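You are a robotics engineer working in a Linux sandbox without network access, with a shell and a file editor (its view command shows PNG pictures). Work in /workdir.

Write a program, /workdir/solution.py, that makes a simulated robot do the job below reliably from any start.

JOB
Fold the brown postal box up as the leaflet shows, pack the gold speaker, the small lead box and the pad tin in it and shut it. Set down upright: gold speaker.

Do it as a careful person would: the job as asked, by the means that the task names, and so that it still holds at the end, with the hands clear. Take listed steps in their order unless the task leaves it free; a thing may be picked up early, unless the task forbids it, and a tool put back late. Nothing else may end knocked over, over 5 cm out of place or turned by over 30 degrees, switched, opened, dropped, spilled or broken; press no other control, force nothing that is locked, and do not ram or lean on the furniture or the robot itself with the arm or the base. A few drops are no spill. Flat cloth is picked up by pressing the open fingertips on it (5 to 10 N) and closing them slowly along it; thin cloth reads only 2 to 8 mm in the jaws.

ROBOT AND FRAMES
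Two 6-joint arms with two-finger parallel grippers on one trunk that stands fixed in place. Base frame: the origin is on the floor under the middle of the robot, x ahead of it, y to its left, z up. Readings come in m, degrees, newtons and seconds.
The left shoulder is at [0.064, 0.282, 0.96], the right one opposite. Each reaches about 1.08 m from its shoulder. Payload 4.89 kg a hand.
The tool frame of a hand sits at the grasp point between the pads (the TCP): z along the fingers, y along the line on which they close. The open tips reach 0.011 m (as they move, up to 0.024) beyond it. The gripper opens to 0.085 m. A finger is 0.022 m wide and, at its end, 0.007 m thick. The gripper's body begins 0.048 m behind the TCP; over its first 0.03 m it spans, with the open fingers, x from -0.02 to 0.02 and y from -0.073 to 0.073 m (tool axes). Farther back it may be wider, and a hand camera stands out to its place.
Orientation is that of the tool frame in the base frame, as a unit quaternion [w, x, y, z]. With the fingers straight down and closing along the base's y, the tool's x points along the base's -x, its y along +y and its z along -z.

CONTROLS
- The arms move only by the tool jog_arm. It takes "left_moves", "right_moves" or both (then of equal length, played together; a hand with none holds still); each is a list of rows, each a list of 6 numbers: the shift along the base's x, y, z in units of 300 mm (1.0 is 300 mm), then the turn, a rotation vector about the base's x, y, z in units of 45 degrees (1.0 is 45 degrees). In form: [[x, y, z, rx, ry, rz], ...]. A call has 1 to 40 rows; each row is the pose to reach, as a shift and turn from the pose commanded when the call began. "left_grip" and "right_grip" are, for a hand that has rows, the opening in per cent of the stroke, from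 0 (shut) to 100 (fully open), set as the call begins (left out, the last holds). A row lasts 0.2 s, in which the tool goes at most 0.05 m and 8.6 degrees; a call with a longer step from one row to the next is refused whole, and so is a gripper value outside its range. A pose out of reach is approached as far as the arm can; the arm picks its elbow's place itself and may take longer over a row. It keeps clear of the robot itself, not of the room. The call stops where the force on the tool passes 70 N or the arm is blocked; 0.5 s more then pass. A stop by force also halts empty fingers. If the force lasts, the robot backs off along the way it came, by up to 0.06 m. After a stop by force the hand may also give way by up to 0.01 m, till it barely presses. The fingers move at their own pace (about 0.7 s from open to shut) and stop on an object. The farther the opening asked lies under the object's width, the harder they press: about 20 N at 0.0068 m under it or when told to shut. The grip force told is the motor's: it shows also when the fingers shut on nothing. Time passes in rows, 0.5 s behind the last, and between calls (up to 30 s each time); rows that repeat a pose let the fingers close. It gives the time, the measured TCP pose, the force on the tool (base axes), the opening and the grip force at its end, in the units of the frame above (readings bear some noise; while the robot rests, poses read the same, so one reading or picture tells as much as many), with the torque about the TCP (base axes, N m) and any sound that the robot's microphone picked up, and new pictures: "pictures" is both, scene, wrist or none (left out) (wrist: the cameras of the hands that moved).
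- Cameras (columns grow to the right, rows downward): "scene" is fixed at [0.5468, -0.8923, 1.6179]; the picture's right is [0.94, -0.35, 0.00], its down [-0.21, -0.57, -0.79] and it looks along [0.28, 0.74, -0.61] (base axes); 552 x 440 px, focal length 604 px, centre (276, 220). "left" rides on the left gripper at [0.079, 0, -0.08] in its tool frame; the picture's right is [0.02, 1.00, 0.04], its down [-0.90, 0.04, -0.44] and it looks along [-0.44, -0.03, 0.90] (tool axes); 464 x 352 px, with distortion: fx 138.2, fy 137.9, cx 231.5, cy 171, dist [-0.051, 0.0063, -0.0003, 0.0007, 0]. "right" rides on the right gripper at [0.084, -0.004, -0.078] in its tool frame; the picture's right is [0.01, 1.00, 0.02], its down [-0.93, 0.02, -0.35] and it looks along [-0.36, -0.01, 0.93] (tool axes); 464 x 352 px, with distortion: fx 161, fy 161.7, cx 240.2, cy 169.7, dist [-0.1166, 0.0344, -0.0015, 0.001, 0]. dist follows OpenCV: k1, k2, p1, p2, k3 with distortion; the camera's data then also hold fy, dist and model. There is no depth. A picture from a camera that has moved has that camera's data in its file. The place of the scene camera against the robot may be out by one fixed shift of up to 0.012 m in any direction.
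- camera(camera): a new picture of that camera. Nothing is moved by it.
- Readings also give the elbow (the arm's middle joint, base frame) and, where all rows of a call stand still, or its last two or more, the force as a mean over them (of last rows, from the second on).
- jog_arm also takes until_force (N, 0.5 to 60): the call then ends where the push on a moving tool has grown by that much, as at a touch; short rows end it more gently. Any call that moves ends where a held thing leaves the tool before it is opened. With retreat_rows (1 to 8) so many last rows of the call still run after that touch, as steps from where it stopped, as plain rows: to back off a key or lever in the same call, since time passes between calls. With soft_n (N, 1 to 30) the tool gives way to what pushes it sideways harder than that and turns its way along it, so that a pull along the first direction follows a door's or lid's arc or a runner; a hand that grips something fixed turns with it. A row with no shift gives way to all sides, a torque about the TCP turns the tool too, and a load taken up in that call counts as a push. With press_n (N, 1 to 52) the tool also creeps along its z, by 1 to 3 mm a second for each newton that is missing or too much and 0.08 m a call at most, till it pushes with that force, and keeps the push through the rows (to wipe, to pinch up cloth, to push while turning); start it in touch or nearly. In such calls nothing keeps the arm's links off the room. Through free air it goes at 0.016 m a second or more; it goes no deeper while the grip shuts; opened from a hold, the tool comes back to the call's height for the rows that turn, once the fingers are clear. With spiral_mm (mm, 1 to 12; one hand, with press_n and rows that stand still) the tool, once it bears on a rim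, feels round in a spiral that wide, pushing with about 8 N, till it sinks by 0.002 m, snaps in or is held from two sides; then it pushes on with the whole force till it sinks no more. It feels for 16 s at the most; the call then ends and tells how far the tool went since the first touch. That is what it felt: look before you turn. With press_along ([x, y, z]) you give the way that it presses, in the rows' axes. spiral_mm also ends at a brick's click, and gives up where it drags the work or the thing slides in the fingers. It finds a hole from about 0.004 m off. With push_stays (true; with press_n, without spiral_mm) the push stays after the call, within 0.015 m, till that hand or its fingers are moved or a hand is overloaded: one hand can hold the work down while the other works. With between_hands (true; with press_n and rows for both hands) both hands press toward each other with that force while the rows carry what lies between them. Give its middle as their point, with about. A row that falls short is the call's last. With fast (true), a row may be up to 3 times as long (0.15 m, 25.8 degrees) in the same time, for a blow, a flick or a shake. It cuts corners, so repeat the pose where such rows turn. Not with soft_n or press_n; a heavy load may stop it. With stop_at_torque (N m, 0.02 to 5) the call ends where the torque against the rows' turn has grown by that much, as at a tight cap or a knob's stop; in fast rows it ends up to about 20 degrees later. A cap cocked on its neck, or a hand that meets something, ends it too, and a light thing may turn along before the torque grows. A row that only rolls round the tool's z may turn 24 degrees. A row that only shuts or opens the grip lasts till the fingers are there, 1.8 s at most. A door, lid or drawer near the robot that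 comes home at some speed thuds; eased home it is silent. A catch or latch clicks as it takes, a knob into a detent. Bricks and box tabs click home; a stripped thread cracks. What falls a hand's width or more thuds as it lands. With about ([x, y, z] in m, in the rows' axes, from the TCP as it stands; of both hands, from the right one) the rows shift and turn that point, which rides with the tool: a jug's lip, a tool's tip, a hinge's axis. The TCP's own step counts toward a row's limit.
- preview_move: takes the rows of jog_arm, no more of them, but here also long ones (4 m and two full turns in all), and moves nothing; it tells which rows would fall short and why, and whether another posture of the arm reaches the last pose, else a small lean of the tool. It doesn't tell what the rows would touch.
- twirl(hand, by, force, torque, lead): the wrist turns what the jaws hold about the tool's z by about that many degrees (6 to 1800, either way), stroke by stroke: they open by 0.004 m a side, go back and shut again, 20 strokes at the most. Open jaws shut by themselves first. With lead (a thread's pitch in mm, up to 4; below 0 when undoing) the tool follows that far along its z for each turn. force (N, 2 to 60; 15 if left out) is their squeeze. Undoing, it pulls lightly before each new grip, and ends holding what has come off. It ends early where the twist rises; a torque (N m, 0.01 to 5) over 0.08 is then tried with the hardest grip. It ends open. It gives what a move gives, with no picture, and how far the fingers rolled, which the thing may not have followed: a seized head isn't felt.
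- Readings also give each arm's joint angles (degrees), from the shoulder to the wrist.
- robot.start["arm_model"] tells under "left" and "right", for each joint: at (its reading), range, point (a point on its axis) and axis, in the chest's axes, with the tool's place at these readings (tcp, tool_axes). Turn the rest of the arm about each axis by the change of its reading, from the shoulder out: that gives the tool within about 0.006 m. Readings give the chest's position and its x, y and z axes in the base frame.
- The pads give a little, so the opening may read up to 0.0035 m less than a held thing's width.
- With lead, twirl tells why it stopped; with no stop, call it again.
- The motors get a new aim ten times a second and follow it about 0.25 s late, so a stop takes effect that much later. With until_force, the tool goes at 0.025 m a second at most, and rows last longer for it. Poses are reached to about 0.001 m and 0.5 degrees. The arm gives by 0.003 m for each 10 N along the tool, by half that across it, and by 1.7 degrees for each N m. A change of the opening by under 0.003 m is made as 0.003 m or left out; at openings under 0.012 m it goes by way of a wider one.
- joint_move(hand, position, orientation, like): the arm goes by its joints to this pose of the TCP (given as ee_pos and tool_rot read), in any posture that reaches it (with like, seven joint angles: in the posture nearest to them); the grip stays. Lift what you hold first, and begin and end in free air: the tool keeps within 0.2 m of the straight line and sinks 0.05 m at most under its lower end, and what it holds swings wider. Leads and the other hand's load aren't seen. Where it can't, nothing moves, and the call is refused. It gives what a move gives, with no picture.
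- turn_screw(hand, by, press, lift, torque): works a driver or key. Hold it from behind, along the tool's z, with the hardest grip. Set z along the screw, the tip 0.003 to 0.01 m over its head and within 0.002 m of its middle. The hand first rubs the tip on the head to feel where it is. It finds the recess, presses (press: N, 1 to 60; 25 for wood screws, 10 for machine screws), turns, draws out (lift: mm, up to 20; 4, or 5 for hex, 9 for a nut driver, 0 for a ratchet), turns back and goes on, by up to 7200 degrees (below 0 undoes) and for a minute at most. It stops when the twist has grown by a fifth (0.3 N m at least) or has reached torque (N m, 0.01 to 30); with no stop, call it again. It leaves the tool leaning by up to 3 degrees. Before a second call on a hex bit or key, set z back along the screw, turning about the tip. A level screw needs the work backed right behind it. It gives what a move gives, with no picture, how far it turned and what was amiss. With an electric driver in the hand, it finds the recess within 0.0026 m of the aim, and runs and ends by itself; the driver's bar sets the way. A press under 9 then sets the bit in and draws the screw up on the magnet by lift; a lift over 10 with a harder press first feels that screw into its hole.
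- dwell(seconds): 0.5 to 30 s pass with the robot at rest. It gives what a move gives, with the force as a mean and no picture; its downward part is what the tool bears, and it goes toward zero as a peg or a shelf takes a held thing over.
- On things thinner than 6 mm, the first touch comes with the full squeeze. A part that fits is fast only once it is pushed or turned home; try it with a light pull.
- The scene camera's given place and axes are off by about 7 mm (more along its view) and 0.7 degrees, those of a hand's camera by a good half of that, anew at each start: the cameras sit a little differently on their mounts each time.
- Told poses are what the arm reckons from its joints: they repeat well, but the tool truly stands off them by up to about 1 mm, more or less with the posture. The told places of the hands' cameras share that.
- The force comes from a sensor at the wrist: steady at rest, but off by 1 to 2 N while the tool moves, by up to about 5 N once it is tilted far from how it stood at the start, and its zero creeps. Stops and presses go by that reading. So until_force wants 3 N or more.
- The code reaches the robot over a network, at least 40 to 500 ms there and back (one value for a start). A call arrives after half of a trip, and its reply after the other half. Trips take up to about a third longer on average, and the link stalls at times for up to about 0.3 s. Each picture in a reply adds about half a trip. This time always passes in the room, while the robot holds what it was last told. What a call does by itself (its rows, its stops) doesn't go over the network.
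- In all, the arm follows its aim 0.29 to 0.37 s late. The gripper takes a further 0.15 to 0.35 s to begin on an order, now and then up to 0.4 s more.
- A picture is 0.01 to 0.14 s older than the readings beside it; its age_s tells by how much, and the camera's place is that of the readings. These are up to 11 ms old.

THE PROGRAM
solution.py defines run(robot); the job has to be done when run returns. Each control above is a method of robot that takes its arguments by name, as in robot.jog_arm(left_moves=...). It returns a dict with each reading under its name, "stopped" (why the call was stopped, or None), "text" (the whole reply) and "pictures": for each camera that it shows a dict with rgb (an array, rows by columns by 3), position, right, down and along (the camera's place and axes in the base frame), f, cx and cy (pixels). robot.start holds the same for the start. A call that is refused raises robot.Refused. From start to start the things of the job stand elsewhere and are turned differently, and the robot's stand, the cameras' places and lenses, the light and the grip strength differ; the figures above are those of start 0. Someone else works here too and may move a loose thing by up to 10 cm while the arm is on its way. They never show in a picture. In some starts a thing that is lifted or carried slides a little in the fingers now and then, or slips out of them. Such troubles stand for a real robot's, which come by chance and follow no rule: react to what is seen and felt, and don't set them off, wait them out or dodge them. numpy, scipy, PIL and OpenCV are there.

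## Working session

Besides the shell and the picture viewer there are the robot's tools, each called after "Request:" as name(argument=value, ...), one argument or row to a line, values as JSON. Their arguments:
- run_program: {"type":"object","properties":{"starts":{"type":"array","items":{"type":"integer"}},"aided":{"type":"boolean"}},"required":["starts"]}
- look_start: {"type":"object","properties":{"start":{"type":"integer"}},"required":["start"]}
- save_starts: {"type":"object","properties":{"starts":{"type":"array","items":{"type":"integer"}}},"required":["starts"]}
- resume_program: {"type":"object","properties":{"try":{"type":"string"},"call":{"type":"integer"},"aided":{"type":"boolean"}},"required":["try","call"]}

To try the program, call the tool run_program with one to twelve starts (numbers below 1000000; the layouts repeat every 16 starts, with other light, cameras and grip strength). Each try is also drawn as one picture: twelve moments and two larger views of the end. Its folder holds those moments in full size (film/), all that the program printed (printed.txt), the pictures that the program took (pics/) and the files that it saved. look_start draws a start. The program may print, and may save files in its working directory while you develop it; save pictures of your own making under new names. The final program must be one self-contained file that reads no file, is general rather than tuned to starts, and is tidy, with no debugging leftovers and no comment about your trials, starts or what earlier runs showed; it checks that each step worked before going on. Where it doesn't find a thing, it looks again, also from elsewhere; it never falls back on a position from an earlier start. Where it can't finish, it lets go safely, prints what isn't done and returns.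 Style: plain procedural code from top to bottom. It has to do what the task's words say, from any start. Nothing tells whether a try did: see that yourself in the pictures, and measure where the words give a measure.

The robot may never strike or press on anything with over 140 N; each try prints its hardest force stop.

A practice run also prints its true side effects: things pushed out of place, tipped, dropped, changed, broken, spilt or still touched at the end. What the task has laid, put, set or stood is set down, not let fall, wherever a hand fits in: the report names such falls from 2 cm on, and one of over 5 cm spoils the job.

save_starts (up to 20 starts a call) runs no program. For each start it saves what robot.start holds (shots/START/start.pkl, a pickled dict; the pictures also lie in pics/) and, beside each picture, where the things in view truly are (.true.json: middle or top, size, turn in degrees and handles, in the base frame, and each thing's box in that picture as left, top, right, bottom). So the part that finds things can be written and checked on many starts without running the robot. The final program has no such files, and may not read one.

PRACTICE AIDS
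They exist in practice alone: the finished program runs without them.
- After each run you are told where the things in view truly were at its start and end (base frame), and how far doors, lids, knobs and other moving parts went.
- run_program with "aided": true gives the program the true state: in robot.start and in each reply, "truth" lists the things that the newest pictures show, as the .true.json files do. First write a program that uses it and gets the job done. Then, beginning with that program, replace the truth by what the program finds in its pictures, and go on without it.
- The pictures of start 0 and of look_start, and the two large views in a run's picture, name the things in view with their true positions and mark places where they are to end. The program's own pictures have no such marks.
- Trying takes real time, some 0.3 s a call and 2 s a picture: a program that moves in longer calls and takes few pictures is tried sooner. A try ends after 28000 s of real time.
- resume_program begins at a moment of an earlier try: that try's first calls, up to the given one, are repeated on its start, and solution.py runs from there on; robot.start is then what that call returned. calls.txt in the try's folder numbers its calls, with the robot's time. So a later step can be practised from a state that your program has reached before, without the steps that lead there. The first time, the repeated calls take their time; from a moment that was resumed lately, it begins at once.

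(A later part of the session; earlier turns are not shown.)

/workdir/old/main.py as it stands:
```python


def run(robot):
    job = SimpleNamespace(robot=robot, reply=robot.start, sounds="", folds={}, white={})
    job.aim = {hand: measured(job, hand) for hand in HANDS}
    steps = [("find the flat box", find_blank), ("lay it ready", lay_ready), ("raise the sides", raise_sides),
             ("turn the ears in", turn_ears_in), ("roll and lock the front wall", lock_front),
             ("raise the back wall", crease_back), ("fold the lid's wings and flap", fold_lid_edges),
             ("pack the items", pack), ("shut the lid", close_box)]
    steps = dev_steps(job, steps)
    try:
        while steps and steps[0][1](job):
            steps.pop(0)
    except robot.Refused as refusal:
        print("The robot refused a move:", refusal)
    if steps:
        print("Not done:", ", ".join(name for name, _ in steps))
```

```bash
cd /workdir && wc -l dev/*.py
```

```text
    73 dev/aid.py
    43 dev/arm.py
     9 dev/b.py
   174 dev/core.py
   114 dev/core_v1.py
    24 dev/e1.py
    10 dev/e2.py
     3 dev/e3.py
    15 dev/e4.py
     8 dev/ed.py
   359 dev/flow.py
    22 dev/l.py
    67 dev/lib0.py
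    25 dev/lint.py
    13 dev/m.py
    29 dev/main.py
    13 dev/maps.py
    16 dev/p.py
   300 dev/see.py
   261 dev/see_v1.py
   173 dev/sim.py
   258 dev/steps.py
   244 dev/steps_v1.py
   244 dev/steps_v2.py
     2 dev/sub.py
    47 dev/t.py
    43 dev/v.py
    21 dev/vis.py
  2610 total
```

```bash
cd /workdir && cat dev/core.py
```

```text
import re
from itertools import product
from types import SimpleNamespace

import cv2
import numpy as np
from scipy.ndimage import gaussian_filter1d, grey_erosion, map_coordinates
from scipy.spatial.transform import Rotation

HANDS = ("left", "right")
SHOULDERS = {"left": np.array([60, 420, 960]), "right": np.array([60, -420, 960])}
DOWN = np.array([0, 0, -1])
CARD = 3.0
CELL = 5
ITEMS = {"gold speaker": SimpleNamespace(round=True, frail=False, widths=(48, 48), height=50, hold=26),
         "small lead box": SimpleNamespace(round=False, frail=True, widths=(36, 46), height=30, hold=15),
         "pad tin": SimpleNamespace(round=True, frail=False, widths=(42, 42), height=24, hold=10)}


def sin(angle):
    return np.sin(np.radians(angle))


def cos(angle):
    return np.cos(np.radians(angle))


def shift(x, y, z):
    pose = np.eye(4)
    pose[:3, 3] = x, y, z
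    return pose


def turn(axis, angle):
    pose = np.eye(4)
    i, j = {"x": (1, 2), "y": (2, 0), "z": (0, 1)}[axis]
    pose[i, i] = pose[j, j] = cos(angle)
    pose[j, i] = sin(angle)
    pose[i, j] = -sin(angle)
    return pose


def turn_between(a, b):
    return Rotation.from_matrix(b[:3, :3] @ a[:3, :3].T).as_rotvec(degrees=True)


def blend(a, b, part):
    pose = a + (b - a) * part
    pose[:3, :3] = Rotation.from_rotvec(turn_between(a, b) * part, degrees=True).as_matrix() @ a[:3, :3]
    return pose


def tip_length(opening):
    """How far the fingertips stand beyond the TCP at this opening."""
    return np.sqrt(57.5 ** 2 - (opening / 2 - 5.6) ** 2) - 33.2


def fingers(opening, camera):
    """TCP pose of a hand pointing down, with the middle of its fingertips at the origin."""
    return shift(0, 0, tip_length(opening)) @ turn("z", camera) @ turn("x", 180)


def measured(job, hand):
    w, x, y, z = job.reply[hand + "_tool_rot"]
    pose = shift(*1000 * np.array(job.reply[hand + "_ee_pos"]))
    pose[:3, :3] = Rotation.from_quat([x, y, z, w]).as_matrix()
    return pose


def force(job, hand):
    return np.array(job.reply[hand + "_wrist_force"])


def opening(job, hand):
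    return 1000 * job.reply[hand + "_opening"]


def move_hands(job, paths, grips=None, speed=200, rest=0, **options):
    """Takes the hands through their poses. False after a touch that was asked for; raises if a hand can't go on."""
    rows = {hand: [job.aim[hand]] for hand in paths}
    for goals in zip(*paths.values()):
        starts, goals = [rows[hand][-1] for hand in paths], [reachable(hand, goal) for hand, goal in zip(paths, goals)]
        count = 1 + int(max(max(distance(a, b) / (0.2 * speed), np.linalg.norm(turn_between(a, b)) / 8.4)
                            for a, b in zip(starts, goals)))
        for hand, a, b in zip(paths, starts, goals):
            rows[hand] += [blend(a, b, (k + 1) / count) for k in range(count)]
    rows = {hand: poses[1:] + poses[-1:] * rest for hand, poses in rows.items()}
    repeats = 3
    while any(rows.values()):
        reply = jog(job, {hand: poses[:40] for hand, poses in rows.items()}, grips or {}, options)
        row = re.search(r"(stopped in|out of reach.*?) row (\d+).*", reply["text"])
        done = int(row[2]) if row else 40
        if "held thing left" in reply["text"] and job.picked_at is None:
            repeats -= 1
            done -= repeats > 0
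        elif reply["stopped"] and "as was asked" in reply["text"]:
            return False
        elif reply["stopped"] or any(float(gap) > 0.012 for gap in re.findall(r"short by ([\d.]+) m", reply["text"])):
            raise RuntimeError(row[0] if row else reply["stopped"])
        else:
            grips = None
        rows = {hand: poses[done:] for hand, poses in rows.items()}
    return True


def move(job, hand, path, grip=None, **options):
    return move_hands(job, {hand: path}, {hand: grip}, **options)


def up(pose, height):
    return shift(0, 0, height) @ pose


def wrist(hand, pose):
    return transform(pose, [0, 0, -242]) - SHOULDERS[hand]


def spare_reach(hand, pose):
    x, y, z = wrist(hand, pose)
    return 820 - np.hypot(np.hypot(x, y) - 105, z)


def body_room(hand, pose):
    return np.hypot(*wrist(hand, pose)[:2]) - 288


def wrist_roll(hand, pose):
    x, y, _ = wrist(hand, pose)
    pan = np.arctan2(y, x) + np.sign(SHOULDERS[hand][1]) * np.arcsin(133 / max(133, np.hypot(x, y)))
    return (heading(pose) - np.degrees(pan)) % 360 - 180


def lookout(hand, point, camera=180):
    return within_reach(hand, shift(*point) @ fingers(85, camera))


def within_reach(hand, pose):
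    while spare_reach(hand, pose) < 30:
        pose = shift(*-0.02 * wrist(hand, pose)[:2], 0) @ pose
    return pose


def jog(job, rows, grips, options):
    """One call of jog_arm. A stop takes the push off a resting hand, so that push is restored."""
    call = dict(options)
    for hand, poses in rows.items():
        start, job.aim[hand] = job.aim[hand], poses[-1]
        call[hand + "_moves"] = [np.r_[(p - start)[:3, 3] / 300, turn_between(start, p) / 45].tolist() for p in poses]
        if grips.get(hand) is not None:
            call[hand + "_grip"] = min(100.0, grips[hand] / 0.85)
    reply = job.reply = job.robot.jog_arm(**call)
    job.sounds += "".join(re.findall("heard:.*", reply["text"]))
    if reply["stopped"] or "out of reach" in reply["text"]:
        wanted = dict(job.aim)
        job.aim.update({hand: measured(job, hand) for hand in (HANDS if reply["stopped"] else rows)})
        for hand in set(HANDS) - set(rows):
            if "held thing left" in reply["text"] and distance(wanted[hand], job.aim[hand]) > 2:
                move(job, hand, [wanted[hand]], speed=40)
    return reply


def distance(a, b):
    return np.linalg.norm((a - b)[:3, 3])


def reachable(hand, pose):
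    """The pose, leaned about the fingertips as little as the arm needs to get there."""
    x, y, _ = wrist(hand, pose)
    tips = shift(*transform(pose, [0, 0, 20])) @ turn("z", np.degrees(np.arctan2(y, x)))
    for lean in sorted(range(-20, 21), key=abs):
        leaned = tips @ turn("y", lean) @ np.linalg.inv(tips) @ pose
        if spare_reach(hand, leaned) > 3 and body_room(hand, leaned) > 0:
            return leaned
    return pose
```

```bash
cd /workdir && cat dev/steps.py
```

```text
def polar(radius, angle):
    return radius * np.array([cos(angle), 0, sin(angle)])


def crease_frame(job, x, y, outward):
    return job.box @ shift(x, y, 0) @ turn("z", outward)


def travel(job, hand, pose, grip=None, height=110, rest=0):
    start, *way = route(job, hand, pose, height)
    if distance(job.aim[hand], start) > 1:
        move(job, hand, [start], rest=1)
        if distance(job.aim[hand], measured(job, hand)) > 2.5:
            job.aim[hand] = measured(job, hand)
    move(job, hand, way, grip, rest=rest)


def hold_down(job, hand, y, lean, raised=0):
    """Presses the box to the table with shut fingers that lean out of the other hand's way."""
    side = 1 if hand == "right" else -1
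    pose = job.box @ shift(0, y, CARD) @ turn("x", side * lean) @ shift(0, side * 5, 0) @ fingers(0, 180)
    if distance(measured(job, hand), pose) < 12 and force(job, hand)[2] > 15:
        return True
    radius = y - job.W / 2
    arc = [shift(*job.box[:3, 1] * radius * (cos(a) - 1)) @ up(pose, 6 + radius * sin(a)) for a in np.linspace(raised, 0, 1 + raised // 6)]
    travel(job, hand, arc[0], 0, height=180 if raised else 110)
    move(job, hand, arc, speed=50, rest=1)
    free = force(job, hand)
    pressed = press(job, hand, DOWN, 30, 17, 32)
    move(job, hand, [shift(*(force(job, hand) - free)[:2] / 2.2, 0) @ job.aim[hand]])
    return pressed


def lift_edge(job, hand, frame, camera, width, angle, flat=True, shrink=0):
    """Pushes one pad of the open hand against a panel's edge and swings it up; a flat panel is first felt for."""
    def pose(point):
        return frame @ shift(*point) @ turn("y", 5) @ shift(-42.5, 0, 0) @ fingers(85, camera)
    if flat:
        for bearing in 2.5, 4, 6:
            travel(job, hand, pose([width + 10, 0, 6]), 85, rest=2)
            level, free = pose([0, 0, 0]), force(job, hand)
            if press(job, hand, DOWN, 4, 8.5, 11):
                level = up(job.aim[hand], ((force(job, hand) - free)[2] - bearing) / 2.5)
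            move(job, hand, [pose([width + 9, 0, (level - pose([0, 0, 0]))[2, 3]])], speed=30, rest=1)
            if press(job, hand, -frame[:3, 0], 7, 11, 22):
                break
        else:
            return False
        radius = width + (job.aim[hand] - pose([width, 0, 0]))[:3, 3] @ frame[:3, 0]
    else:
        radius = width - 3
        move(job, hand, [pose([width + 12, 0, 20]), pose([width + 8, 0, 1]), pose([radius, 0, 1])], speed=60)
    move(job, hand, [pose(polar(radius - shrink * min(1, a / 25), a)) for a in np.linspace(4, angle, 11)], speed=60, rest=2)
    move(job, hand, [pose(polar(width + 14, a)) for a in np.linspace(angle, 35, 3)], speed=100)
    return True


def push_over(job, frame, camera, width, angle, lean=10, tilt=0, begin=12, rest=4):
    def pose(a, clear=0):
        point = polar(width, a) + polar(CARD / 2, a - 90) - polar(14, max(a, 90 - lean)) + [clear, 0, CARD / 2]
        point[2] = max(point[2], 12 * sin(lean) + 3 * cos(a)) + 11 * abs(sin(tilt))
        poses = [frame @ shift(*point) @ turn("y", b) @ turn("x", tilt) @ shift(6.5, 0, 0) @ fingers(0, camera) for b in range(lean, -3, -1)]
        return next((p for p in poses if body_room("left", p) > 0), poses[-1])
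    start = pose(begin, 3 + 25 * sin(lean))
    travel(job, "left", start @ shift(0, 0, -45), 0, height=0 if begin < 30 else 110, rest=4)
    move(job, "left", [start] + [pose(a) for a in np.linspace(begin + 3, angle, 16)], speed=100, rest=rest)
    move(job, "left", [pose(a) for a in np.linspace(angle, min(60, angle / 2.5), 7)[1:]])


def fold_ear(job, side, end):
    hinge = job.box @ shift(side * job.L / 2, end * (job.W / 2 - 3.5), 0) @ turn("y", side * 6) @ shift(0, 0, job.H - 23)

    def pose(angle, gap, lead=11):
        return (hinge @ turn("z", end * (90 + side * angle)) @ shift(job.H - 17, 0, 0)
                @ fingers(gap, 90 - 90 * side + end * side * lead * abs(cos(angle))))
    travel(job, "left", pose(-20, 56, 0), 56)
    move(job, "left", [pose(-15, 8)], 8, speed=20, rest=2)
    move(job, "left", [pose(a, 8) for a in np.linspace(-15, 157, 26)], rest=2)
    move(job, "left", [pose(a, 8, 0) for a in np.linspace(150, 85, 10)])
    move(job, "left", [pose(85, 3, 0)], 0, rest=4)
    caught = opening(job, "left") > 1.5
    move(job, "left", [pose(82, 8, 0)], 18, rest=3)
    return caught


def front_point(job, wall, bend, reach):
    return polar(job.H, wall) + polar(6.6, wall + bend / 2) + polar(reach, wall + bend) + polar(CARD / 2, wall + bend - 90) + [0, 0, CARD / 2]


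def roll_front(job, x=20):
    H = job.H
    frame = crease_frame(job, x, -job.W / 2, -90)
    if not lift_edge(job, "right", frame @ shift(H + 3, 0, 0), 90, H + 3, 47, shrink=1):
        return False
    lift_edge(job, "right", frame, 90, 2 * H + 6, 70, flat=False, shrink=5)

    def pose(wall, bend, lean, reach, gap):
        point = front_point(job, wall, bend, H) - polar(H - reach, max(wall + bend, 90 - lean))
        back = np.interp(wall + bend + lean, [150, 190], [6.5, 0])
        return frame @ shift(*point) @ turn("y", lean) @ shift(gap / 2 + back, 0, 0) @ fingers(gap, 90)
    start = shift(*6 * frame[:3, 0]) @ pose(13, 0, 3, H - 16, 0)
    move(job, "right", [up(start, 90)], 0, rest=4)
    keys = np.array([(14, 0, 3), (55, 0, 25), (84, 15, 30), (91, 40, 35), (88, 68, 38), (76, 90, 40)])
    keys = np.vstack([np.linspace(a, b, 5)[:-1] for a, b in zip(keys, keys[1:])] + [keys[-1:]])
    move(job, "right", [start] + [pose(*key, 42, 0) for key in keys[1:5]], speed=70)
    move(job, "right", [pose(*keys[4], 42, 58)], 58, speed=40, rest=1)
    move(job, "right", [pose(*key, 42, 58) for key in keys[5:]], speed=70)
    for wall, bend, lean, reach in (81, 100, 32, 37), (85, 114, 22, 33), (88, 132, 10, 32), (90, 150, 2, 34), (90, 167, 0, 39):
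        if np.linalg.norm(force(job, "right")) > 45:
            return False
        if force(job, "right")[2] > 15:
            move(job, "right", [job.aim["right"]], opening(job, "right") + 6, rest=2)
        gap = (CARD / 2 + 42 * cos(wall) - front_point(job, wall, bend, reach)[0]) / cos(lean)
        move(job, "right", [pose(wall, bend, lean, reach, gap)], gap, speed=50)
    pinch = pose(90, 180, 0, 40, 10)
    for _ in range(8):
        move(job, "right", [pinch], 0, speed=30, rest=5)
        if opening(job, "right") < 11:
            return opening(job, "right") > 7.5
        pinch, gap = pose(90, 180, 0, H - 12, 10), min(45, opening(job, "right") + 15)
        move(job, "right", [job.aim["right"]], gap, rest=2)
        move(job, "right", [shift(*(5 - gap / 2) * frame[:3, 0]) @ pinch], speed=30, rest=1)
    return False


def press(job, hand, direction, push, first, limit):
    start, free = job.aim[hand], force(job, hand)
    depth = first
    while depth <= limit:
        move(job, hand, [shift(*depth * direction) @ start], speed=40, rest=2)
        missing = push - (free - force(job, hand)) @ direction
        if missing < 0.2 * push:
            return True
        depth += max(1.5, missing / 2.2)
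    return False


def heading(pose):
    return np.degrees(np.arctan2(pose[1, 0], pose[0, 0]))


def front_rim(job, x):
    return job.box @ shift(x, -job.W / 2 + 3.3, job.H + CARD)


def seat_tabs(job):
    """Presses the rolled wall's tabs into their slots: first with the wall pinched, to line them up, then with it loose."""
    pose = front_rim(job, 22 - job.L / 2) @ shift(0, 1, 0) @ turn("z", -35) @ turn("y", -32) @ shift(5, 0, 0) @ fingers(0, 90)
    pinch = up(wall_grip(job), min(0, (measured(job, "right") - wall_grip(job))[2, 3]))
    travel(job, "left", up(pose, 12), 0)
    for _ in range(3):
        move(job, "right", [pinch], 0, rest=4)
        press(job, "left", DOWN, 50, 20, 42)
        move(job, "right", [pinch], 14, rest=4)
        move(job, "left", [up(job.aim["left"], (force(job, "left")[2] - 60) / 3)], speed=30, rest=3)
        move(job, "left", [up(pose, 12)], speed=60, rest=1)
        peek(job, "right")
        if "click" in job.sounds:
            return True
    return False


def raise_back(job):
    frame = crease_frame(job, -55, job.W / 2, 90)
    span = job.H + job.lid
    if job.folds.get("flap", 0) < 8 and not lift_edge(job, "left", frame @ shift(span, 0, 0), 90, job.flap, 60, shrink=1):
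        return False
    job.folds["flap"] = 16

    def pose(radius, angle, lean=45, gap=3):
        return frame @ shift(*polar(radius, angle)) @ shift(0, 0, CARD / 2) @ turn("y", lean) @ shift(0, 0, job.flap - 22) @ fingers(gap, 90)
    move(job, "left", [up(pose(span + 45, 0, gap=40), 50)], 40)
    move(job, "left", [pose(span + 45, 0, gap=40), pose(span, 0, gap=40)], speed=70)
    move(job, "left", [pose(span, 0)], 0, rest=6)
    if opening(job, "left") < 1.5:
        return False
    press(job, "left", frame[:3, 0], 5, 4, 14)
    radius = span + (job.aim["left"] - pose(span, 0))[:3, 3] @ frame[:3, 0]
    move(job, "left", [pose(radius, a, np.interp(a, [35, 97], [45, 10])) for a in np.linspace(0, 97, 20)], speed=100, rest=2)
    peek(job, "right")
    move(job, "left", [pose(radius, a, np.interp(a, [35, 97], [0, 10])) for a in np.linspace(97, 40, 12)] + [pose(span, 36, 0), pose(span, 36, 25)], speed=100)
    move(job, "left", [job.aim["left"]], 85, rest=4)
    move(job, "left", [job.aim["left"] @ shift(0, 0, -50), shift(*150 * frame[:3, 0]) @ up(job.aim["left"], 40)])
    return True


def shut_lid(job, bent=110, lever=42):
    start = lid_pusher(job, 20, job.lid - 22)
    travel(job, "left", shift(*70 * job.box[:3, 1]) @ start, 0, height=200)
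    path = [lid_pusher(job, a, np.interp(a, [55, 80, 88, 104, 148], [job.lid - 22, 14, 12, 32, lever])) for a in range(25, 149, 3)]
    move(job, "left", [start] + path, speed=100)
    start = flap_pusher(job, 143, 35)
    move(job, "right", [job.aim["right"] @ shift(0, 0, -20), job.aim["right"] @ shift(25, 0, -30), shift(*-25 * job.box[:3, 1]) @ start, start], speed=60)
    move(job, "right", [flap_pusher(job, 143, f) for f in np.linspace(40, bent, 10)], speed=60, rest=1)
    peek(job)
    give = {hand: shift(*(job.aim[hand] - measured(job, hand))[:3, 3]) for hand in HANDS}
    angles = np.linspace(143, 162, 8)
    move_hands(job, {"left": [give["left"] @ lid_pusher(job, a + 3, lever) for a in angles], "right": [give["right"] @ flap_pusher(job, a, bent) for a in angles]}, speed=60, rest=1)
    move(job, "right", [shift(*-15 * job.box[:3, 1]) @ job.aim["right"], job.aim["right"] @ shift(40, 0, -50)], speed=60)
    peek(job)
    move(job, "left", [lid_pusher(job, a, lever) for a in np.linspace(169, 184, 7)], speed=40, rest=10)
    peek(job)
    move(job, "left", [up(job.aim["left"], 30)], speed=30)


def hold_rim(job):
    pose = front_rim(job, -55) @ shift(0, -4.8, 0) @ turn("x", 33) @ shift(0, 1, 0) @ fingers(0, 270)
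    travel(job, "right", up(pose, 10), 0, rest=2)
    return press(job, "right", DOWN, 18, 16, 28)


def wall_grip(job):
    return front_rim(job, 20) @ shift(0, 0, -39) @ fingers(10, 0)


def take_front(job):
    path = []
    for tipped in np.linspace(58, 0, 13):
        back, _, height = polar(job.W - 8, 180 - tipped) + polar(job.H + CARD, 90 - tipped)
        path.append(job.box @ shift(20, job.W / 2 + back, height) @ turn("x", min(tipped, 12)) @ shift(0, -42.5, -18) @ fingers(85, 0))
    travel(job, "right", path[0], 85, height=180)
    move(job, "right", path, speed=70)
    for gap in 55, 30, 10:
        move(job, "right", [front_rim(job, 20) @ shift(0, 5 - gap / 2, -30) @ fingers(gap, 0)], gap, speed=30, rest=1)
    move(job, "right", [wall_grip(job)], speed=30)
    move(job, "right", [wall_grip(job)], 0, rest=4)
    caught = 7 < opening(job, "right") < 12
    move(job, "right", [wall_grip(job)], 40, rest=4)
    return caught


def lid_point(job, angle, reach):
    return polar(job.H, min(angle, 90)) + polar(reach, angle) + [0, 0, CARD / 2]


def lid_pusher(job, angle, reach):
    lean = np.interp(angle, [110, 145, 180], [52, 30, 12])
    point = lid_point(job, angle, job.lid) + polar(CARD / 2, angle - 90) - polar(job.lid - reach, max(angle, 90 - lean))
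    back = np.interp(angle + lean, [160, 200], [6, -5])
    return crease_frame(job, 0, job.W / 2, 90) @ shift(*point) @ turn("y", lean) @ shift(back, 0, 0) @ fingers(0, 90)


def flap_pusher(job, angle, flap):
    point = lid_point(job, angle, job.lid) + polar(job.flap - 16, angle + flap) + polar(CARD / 2, angle + flap - 90)
    return crease_frame(job, 0, job.W / 2, 90) @ shift(*point) @ turn("y", -10) @ shift(-11, 0, 0) @ fingers(0, 180)


def side_frame(job, side):
    return crease_frame(job, side * job.L / 2, job.W / 2 - 30, 90 - 90 * side)


def route(job, hand, pose, height):
    """A way to the pose over this height above the table, on which the wrist rolls the way that it can."""
    start, goal = (up(p, max(0, job.box[2, 3] + height + tip_length(0) - p[2, 3])) for p in (job.aim[hand], pose))
    roll = wrist_roll(hand, goal) - wrist_roll(hand, start)
    return [start, blend(start @ turn("z", -roll / 2), goal @ turn("z", roll / 2), 0.5), goal, pose]
```

```bash
cd /workdir && cat dev/flow.py dev/main.py
```

```text
def find_blank(job):
    for x in 580, 700, 460:
        move_hands(job, {hand: [lookout(hand, [*job.aim[hand][:2, 3], 1100]), lookout(hand, [x, y, 1100], 270)]
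                         for hand, y in zip(HANDS, (480, -140))}, dict.fromkeys(HANDS, 85), rest=1)
        views = [photograph(job, hand) for hand in HANDS]
        move_hands(job, {"left": [lookout("left", [x, 170, 1100], 270)], "right": [lookout("right", [450, -250, 1100])]}, rest=1)
        views.append(photograph(job, "left"))
        job.box, job.mount = shift(x, 170, 750), dict.fromkeys(HANDS, np.zeros(6))
        set_size(job, 200, 130, 61)
        if search_box(job, views, range(0, 360, 5), 700) and fit_box(job, views, height_doubt=20) > 200:
            map_table(job, views)
            if calibrate(job):
                return True
    return False


def crowding(job, pivot, angle, margin, extra):
    """For each cell: how much the box would crowd other things, the robot or the table's edge with its pivot there."""
    polygons = [transform(turn("z", angle) @ np.linalg.inv(pivot), polygon) for polygon in faces(job) + extra]
    nearest = table_cells(0)[..., 0] + np.vstack(polygons)[:, 0].min()
    return (overlap(np.clip(1 - job.clearance / margin, 0, 1) ** 2, footprint(polygons)) * margin
            + np.maximum(0, 200 - nearest) ** 2 + np.maximum(0, job.L / 2 + 6 - job.depth) ** 2)


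def awkwardness(job, pivot):
    """For each cell: how bad a place to work at it is for the pivot of the box."""
    x, y, _ = np.moveaxis(table_cells(0) - (np.linalg.inv(job.box) @ pivot)[:3, 3], -1, 0)
    hand = transform(job.box, [[a, b - job.W / 2 - 2 * job.H, 0] for a, b in ((-15, 0), (15, 0), (15, -50), (-15, -50))])
    too_near = np.maximum(0, 380 + job.L / 2 + job.H - x)
    too_far = np.maximum(0, np.hypot(x + 20 - SHOULDERS["right"][0], y - job.W / 2 - SHOULDERS["right"][1]) - 915)
    return crowding(job, pivot, 0, 50, [hand]) + np.hypot(x - 555, y - 140) + too_near ** 2 / 2 + 2 * too_far ** 2


def plan_drag(job, pivot):
    """Poses by which the pivot of the flat box gets to a good place to work at, with the lid to the left."""
    cells = table_cells(job.box[2, 3])
    angles = [heading(pivot)] * 8 + list(np.linspace(heading(pivot), 0, 2 + int(abs(heading(pivot)) / 5))) + [0] * 8
    strides = np.sum(np.mgrid[-3:4, -3:4] ** 2, axis=0) ** 0.7
    totals = [100 * np.linalg.norm(cells - pivot[:3, 3], axis=-1) ** 2]
    for angle in angles:
        totals.append(grey_erosion(totals[-1], structure=-strides) + crowding(job, pivot, angle, 25, []) / 10)
    i, j = np.unravel_index(np.argmin(totals.pop() + 3 * awkwardness(job, pivot)), job.depth.shape)
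    path = []
    for angle, total in zip(angles[::-1], totals[::-1]):
        path.insert(0, shift(*cells[i, j]) @ turn("z", angle))
        di, dj = np.unravel_index(np.argmin(total[i - 3:i + 4, j - 3:j + 4] + strides), strides.shape)
        i, j = i + di - 3, j + dj - 3
    return [pivot] + [pose for before, pose in zip([pivot] + path, path) if apart(before, pose) > 0]


def drag(job, path):
    """Sets a finger of each hand into a notch of the flat box and slides it between them along the path."""
    motions = [pose @ np.linalg.inv(path[0]) for pose in path]
    options = []
    for side in -1, 1:
        notches = [(side * (job.L / 2 + 82 - job.H), job.W / 2 + 70, side * 22, 9),
                   (-side * (job.L / 2 + 1), -job.W / 2 - 0.31 * job.L - 9.5, -side * 10, -10)]
        for order in notches, notches[::-1]:
            tips, outward, score = {}, {}, 0
            for hand, (x, y, dx, dy) in zip(HANDS, order):
                tips[hand], lean = sliding_tip(job, hand, x, y, motions)
                outward[hand] = shift(*job.box[:3, :2] @ [dx, dy])
                track = (motions @ job.box @ shift(x, y, 0))[:, :3, 3]
                overhang = np.maximum(0, 22 - read_map(job.depth, track))
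                score += np.sign(SHOULDERS[hand][1]) * track[:, 1] - 10 * overhang - 10 * lean
            options.append((score.min(), tips, outward))
    _, tips, outward = max(options, key=lambda option: option[0])
    move_hands(job, {hand: [up(outward[hand] @ tips[hand], z) for z in (120, 80)] for hand in HANDS}, rest=2)
    if locate(job, [photograph(job, hand) for hand in HANDS]) < 8:
        move_hands(job, {hand: [outward[hand] @ tips[hand]] for hand in HANDS}, speed=60, rest=1)
        move_hands(job, {hand: motions @ tips[hand] for hand in HANDS}, speed=70, rest=1)
        move_hands(job, {hand: [up(motions[-1] @ outward[hand] @ tips[hand], 8)] for hand in HANDS}, speed=60)
        job.box = motions[-1] @ job.box


def above_box(job, hand, x, y, height, camera=180):
    point = transform(job.box, [0, 55, 0]) + [x, y - 55, height]
    return lookout(hand, point, camera)


def calibrate(job):
    """Feels the height of the flat box, and measures it and the cameras' mounts from several sides."""
    before = job.box
    move_hands(job, {"left": [above_box(job, "left", 0, 260, 200, 90)], "right": [above_box(job, "right", 0, -30, 180, 270)]},
               dict.fromkeys(HANDS, 85), rest=1)
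    views = [photograph(job, hand) for hand in HANDS]
    move_hands(job, {"left": [above_box(job, "left", 0, 60, 230, 90)], "right": [above_box(job, "right", -60, -200, 200)]}, rest=1)
    views += [photograph(job, hand) for hand in HANDS]
    for y, height, camera in (100, 230, 180), (40, 150, 270), (0, 170, 180):
        move(job, "left", [above_box(job, "left", 0, y, height, camera)], rest=1)
        views.append(photograph(job, "left"))
    if locate(job, views[-1:]) > 20:
        return False
    move(job, "left", [up(shift(*job.box[:3, 3]) @ fingers(0, 180), 15)], 0, rest=3)
    touched = press(job, "left", DOWN, 8, 12, 28)
    job.box = up(job.box, measured(job, "left")[2, 3] - tip_length(0) - CARD - job.box[2, 3])
    move(job, "left", [up(job.aim["left"], 40), above_box(job, "left", 0, 120, 170)])
    return touched and fit_box(job, views, height_doubt=0.5) > 400 and apart(before, job.box) < 15


def lay_ready(job):
    """Brings the flat box to where both hands can work on it."""
    for _ in range(6):
        path = plan_drag(job, job.box @ shift(0, 55, 0))
        askew = abs(heading(job.box))
        if askew < 3 and apart(path[0], path[-1]) < 15:
            return True
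        drag(job, [pose for pose in path if abs(heading(pose)) >= askew * (1 - 1 / (1 + askew // 90))])
        if locate(job, stand_back(job)) == np.inf:
            break
    return False


def look_down(job, hand, x, y, height, camera):
    travel(job, hand, above_box(job, hand, x, y, height, camera), rest=1)
    return photograph(job, hand)


def fold_panel(job, name, frame, camera, width, angle, lean=10, tilt=0):
    """Overbends a panel to this angle, and looks whether it stays up when let go."""
    expected = 0.55 * angle - 10
    for _ in range(3):
        now = job.folds.get(name, 0)
        if now > expected - 20:
            break
        if now < 12 and not lift_edge(job, "left", frame, camera, width, 55):
            return False
        push_over(job, frame, camera, width, angle, lean, tilt, begin=max(12, now - 25), rest=10 if angle > 150 else 4)
        x, y, _ = (np.linalg.inv(job.box) @ frame)[:3, 3]
        read_fold(job, look_down(job, "left", x / 2, y - 10, 160, 90), name, expected)
    return job.folds[name] > expected - 20


def raise_sides(job):
    if not (hold_down(job, "right", 20 - job.W / 2, 32) and locate(job, [photograph(job, "left")]) < 12):
        return False
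    for side in -1, 1:
        job.folds["ear", side, 1] = job.folds["ear", side, -1] = -30
        if not fold_panel(job, ("side", side), side_frame(job, side), 90 * side, job.H, 166):
            return False
    return True


def turn_ears_in(job):
    for end, y, lean in (1, 20 - job.W / 2, 32), (-1, 12 - job.W / 2 - 2 * job.H, 25):
        sides = [side for side in (end, -end) if job.folds["ear", side, end] < 45]
        if (sides or end < 0) and not hold_down(job, "right", y, lean):
            return False
        if end < 0 and locate(job, [look_down(job, "left", 0, 60, 160, 180)]) > 12:
            return False
        for side in sides:
            if not (fold_ear(job, side, end) or fold_ear(job, side, end)):
                return False
            job.folds["ear", side, end] = 81
    for side in 1, -1:
        push_over(job, side_frame(job, side), 90 * side, job.H, 95, begin=55)
        job.folds["side", side] = 85
    job.sounds = ""
    return True


def lock_front(job):
    if "click" not in job.sounds:
        if not hold_down(job, "left", job.W / 2 - 15, 38):
            return False
        if locate(job, [look_down(job, "right", 0, -110, 150, 0)]) > 12:
            return False
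        rolled = roll_front(job)
        peek(job)
        if not (rolled and seat_tabs(job)):
            return False
    job.folds.update(front=90, top=90, inner=90)
    return True


def draw_near(job):
    """Holds the box by its front wall and slides it to the right, as far as the right hand needs that to reach the lid."""
    move(job, "right", [wall_grip(job)], 0, rest=4)
    ahead = [[x, -job.W / 2 - y, 0] for x, y in ((-job.L / 2, 10), (20, 62), (job.L / 2, 10))]
    while (spare_reach("right", job.box @ shift(0, job.W / 2 + job.H + 20, 0) @ turn("x", 25) @ fingers(0, 180)) < 35
           and read_map(job.clearance, transform(job.box, ahead)).min() > 20):
        job.box = shift(0, -5, 0) @ job.box
    move(job, "right", [wall_grip(job), up(wall_grip(job), -4)], speed=100)


def crease_back(job):
    if distance(job.aim["right"], wall_grip(job)) > 25 and not take_front(job):
        return False
    draw_near(job)
    return raise_back(job) and read_fold(job, look_down(job, "left", 30, 350, 170, 180), "back", 30) > 12


def fold_lid_edges(job):
    travel(job, "left", above_box(job, "left", 30, 350, 170))
    move(job, "right", [job.aim["right"]], 40, rest=4)
    job.folds.update(back=30, tipped=30, lid=0)
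    if not (hold_down(job, "right", job.W / 2 + job.H + 20, 25, raised=60) and locate(job, [photograph(job, "left")]) < 12):
        return False
    for side in -1, 1:
        frame = crease_frame(job, side * (job.L / 2 - 5), job.W / 2 + job.H + 0.67 * job.lid, 90 - 90 * side)
        if not fold_panel(job, ("wing", side), frame, 90 * side, job.flap, 180, 6, -14 * side):
            return False
    return fold_panel(job, "flap", crease_frame(job, -45, job.W / 2 + job.H + job.lid, 90), 90, job.flap, 103, 30)


def find_items(job, name):
    """Looks over the table for an item; gives the feet of all items seen with it."""
    edge = -read_map(job.depth, np.zeros((1, 3)))[0]
    for x, y in [(edge + depth, y) for depth in (220, 360, 100) for y in (-150, -330, 30, 200)]:
        travel(job, "right", lookout("right", [x + 30, min(y, job.box[1, 3]), job.box[2, 3] + 190]), 85, rest=1)
        view = photograph(job, "right")
        feet = {other: spot_item(job, view, other, [x, y], 230) for other in ITEMS}
        if feet[name] is not None:
            return {other: foot for other, foot in feet.items() if foot is not None}
    return {}


def choose_grip(job, name, feet):
    """The grip on an item that is within reach and keeps the fingers off its neighbours: foot, hold, width and lean."""
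    item, options = ITEMS[name], []
    for angle in range(0, 360, 10 if item.round else 90):
        foot, width = feet[name] @ turn("z", angle), item.widths[angle % 180 == 0]
        corners = transform(foot, [[x, y * (width / 2 + 24), 0] for x in (-12, 12) for y in (-1, -0.6, 0.6, 1)])
        room = min([45] + [np.linalg.norm(corners - feet[other][:3, 3], axis=1).min() for other in feet if other != name])
        if wall_room(job, foot[:3, 3]) > 0:
            room = min(room, 25 + wall_room(job, corners).min())
        for lean in 0, 8, 16, 24:
            hold = shift(0, 0, item.hold + 8 + 9 * sin(lean)) @ turn("y", -lean) @ shift(0, 0, -8) @ fingers(width, 0)
            roll = abs(wrist_roll("right", foot @ hold))
            score = (room + 3 * min(15, spare_reach("right", up(foot @ hold, 70))) - 0.2 * lean - 0.3 * width
                     - 0.02 * roll - 5 * max(0, roll - 150))
            options.append((score, foot, hold, width, lean))
    return max(options, key=lambda option: option[0])[1:]


def pick(job, name, feet):
    """Takes hold of an item; gives the hand's pose against the item's foot and the hand's lean, or None."""
    for x, y in (-40, 0), (-5, 0), (-30, 45), (-30, -45):
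        foot, hold, width, lean = choose_grip(job, name, feet)
        travel(job, "right", within_reach("right", foot @ shift(x, y, 70) @ hold), 85, rest=1)
        seen = spot_item(job, photograph(job, "right"), name, foot[:3, 3], 70)
        if seen is not None:
            feet[name] = seen
            if np.linalg.norm((seen - foot)[:3, 3]) < 15:
                break
    else:
        return None
    foot, hold, width, lean = choose_grip(job, name, feet)
    travel(job, "right", up(foot @ hold, 65 - ITEMS[name].hold), width + 22, height=60, rest=1)
    if not move(job, "right", [foot @ hold], until_force=8):
        return None
    for gap in np.arange(width + 1, width - 9, -3.1) if ITEMS[name].frail else [0]:
        move(job, "right", [foot @ hold], gap, rest=5)
        if job.reply["right_grip_force"] > 5:
            break
    if abs(opening(job, "right") - width) < 8:
        return hold, lean
    move(job, "right", [foot @ hold], width + 22, rest=4)
    return None


def place(job, name, hold, lean):
    """Carries the item in the right hand to its place in the box, sets it down and looks whether it stands there."""
    x, y = {"gold speaker": (job.L / 2 - 44, -3), "small lead box": (44 - job.L / 2, 0), "pad tin": (0, job.W / 2 - 42)}[name]
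    slot = shift(x, y, CARD) @ turn("z", 0 if lean and x >= 0 else 180) @ hold
    job.picked_at = job.aim["right"]
    for _ in range(3):
        travel(job, "right", up(job.box @ slot, job.H + 20), height=job.H + 25 + ITEMS[name].hold, rest=1)
        if locate(job, [photograph(job, hand) for hand in HANDS]) < 5:
            break
    if not set_down(job, job.box @ slot):
        return False
    target = transform(job.box, [x, y, 0])
    for aside in (-40, 0), (-5, 0), (-30, 30):
        move(job, "right", [within_reach("right", up(job.box @ slot, job.H + 40) @ shift(*aside, 0))], 85, rest=2)
        foot = spot_item(job, photograph(job, "right"), name, target, 70)
        if foot is not None:
            return np.linalg.norm(foot[:2, 3] - target[:2]) < 12
    return False


def pack(job, name):
    travel(job, "left", above_box(job, "left", 0, 290, 260))
    feet = find_items(job, name)
    grip = feet and pick(job, name, feet)
    return bool(grip) and place(job, name, *grip)


def close_box(job):
    if not (hold_rim(job) and locate(job, [look_down(job, "left", 0, 290, 260, 180), photograph(job, "right")]) < 8):
        return False
    shut_lid(job)
    job.folds.update(back=88, lid=92, flap=88)
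    views = stand_back(job)
    if read_fold(job, views[0], "lid", 92) > 84 and read_fold(job, views[0], "back", 88) > 70:
        return True
    job.folds.update(back=45, lid=45, flap=55)
    return False


def set_down(job, pose):
    """Lowers the item in the right hand till it bears, and lets go of it unless it meets something far above the pose."""
    if opening(job, "right") > 15 and move(job, "right", [up(pose, 8)], until_force=6):
        press(job, "right", DOWN, 3.5, 7, 18)
    if opening(job, "right") < 15 or measured(job, "right")[2, 3] > pose[2, 3] + 22:
        return False
    job.picked_at = None
    move(job, "right", [up(job.aim["right"], 1)], opening(job, "right") + 8, rest=4)
    move(job, "right", [up(pose, job.H + 15)], speed=100)
    return True


def sliding_tip(job, hand, x, y, motions):
    """Pose of the open hand with one pad on the table against the card's edge, as upright as the motions allow."""
    outward = np.sign(x)
    for lean in sorted(range(-20, 21, 5), key=abs):
        frame = job.box @ shift(x, y, 11 * abs(sin(lean)) - 1) @ turn("x", lean) @ turn("y", 4 * outward)
        tip = min((frame @ shift(-42.5 * outward, 0, 0) @ fingers(85, camera) for camera in (90, 270)),
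                  key=lambda pose: max(abs(wrist_roll(hand, moved)) for moved in motions @ pose))
        if all(spare_reach(hand, moved) > 5 and body_room(hand, moved) > 10 for moved in motions @ tip):
            break
    return tip, abs(lean)


def stand_back(job):
    """Takes both hands up clear of the box, and gives their views of it."""
    ways = {hand: route(job, hand, above_box(job, hand, 30, y, 170), 110) for hand, y in zip(HANDS, (180, -100))}
    move_hands(job, {hand: ways[hand][:1] for hand in HANDS}, speed=120)
    move_hands(job, {hand: ways[hand][1:] for hand in HANDS}, dict.fromkeys(HANDS, 85), rest=1)
    return [photograph(job, hand) for hand in HANDS]


def wall_room(job, points):
    """How far points lie inside the walls of the box."""
    return np.min([job.L / 2, job.W / 2 - 6] - np.abs(transform(np.linalg.inv(job.box), points)[..., :2]), axis=-1)


def stand_box(job):
    """Lowers the box, which tips while its lid is held down, back onto its floor."""
    travel(job, "left", above_box(job, "left", 0, 290, 260), 85)
    take_front(job)
    view = look_down(job, "right", 60, 0, 170, 180)
    if locate(job, [photograph(job, "left"), view]) > 15 or job.folds["tipped"] > 12:
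        return False
    del job.folds["tipped"]
    return True


def let_go(job):
    """Puts back an item that is still in the hand, frees the fingers and finds the box again."""
    if job.picked_at is not None and opening(job, "right") > 15 and job.reply["right_grip_force"] > 2:
        travel(job, "right", up(job.picked_at, 40), height=120)
        set_down(job, job.picked_at)
    job.picked_at = None
    move_hands(job, {hand: [measured(job, hand)] for hand in HANDS},
               {hand: opening(job, hand) + 15 for hand in HANDS if opening(job, hand) > 1.5}, speed=40, rest=4)
    locate(job, stand_back(job))


def attempt(job, action, *details):
    try:
        return action(job, *details)
    except (RuntimeError, job.robot.Refused) as trouble:
        print("A move was cut short:", trouble)
        return False


def run(robot):
    job = SimpleNamespace(robot=robot, reply=robot.start, sounds="", folds={}, white={}, picked_at=None,
                          box=shift(580, 170, 750), mount=dict.fromkeys(HANDS, np.zeros(6)))
    job.aim = {hand: measured(job, hand) for hand in HANDS}
    set_size(job, 200, 130, 61)
    steps = [("find the flat box", find_blank), ("lay it ready", lay_ready), ("raise the sides", raise_sides),
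             ("turn the ears in", turn_ears_in), ("roll and lock the front wall", lock_front),
             ("raise the back wall", crease_back), ("fold the lid's wings and flap", fold_lid_edges),
             ("stand the box on its floor", stand_box), *(("pack the " + name, pack, name) for name in ITEMS),
             ("shut the lid", close_box)]
    steps = dev_steps(job, steps)
    for number, (_, *step) in enumerate(steps):
        for _ in range(4):
            if attempt(job, *step):
                break
            attempt(job, let_go)
        else:
            print("Not done:", ", ".join(name for name, *_ in steps[number:]))
            return
```

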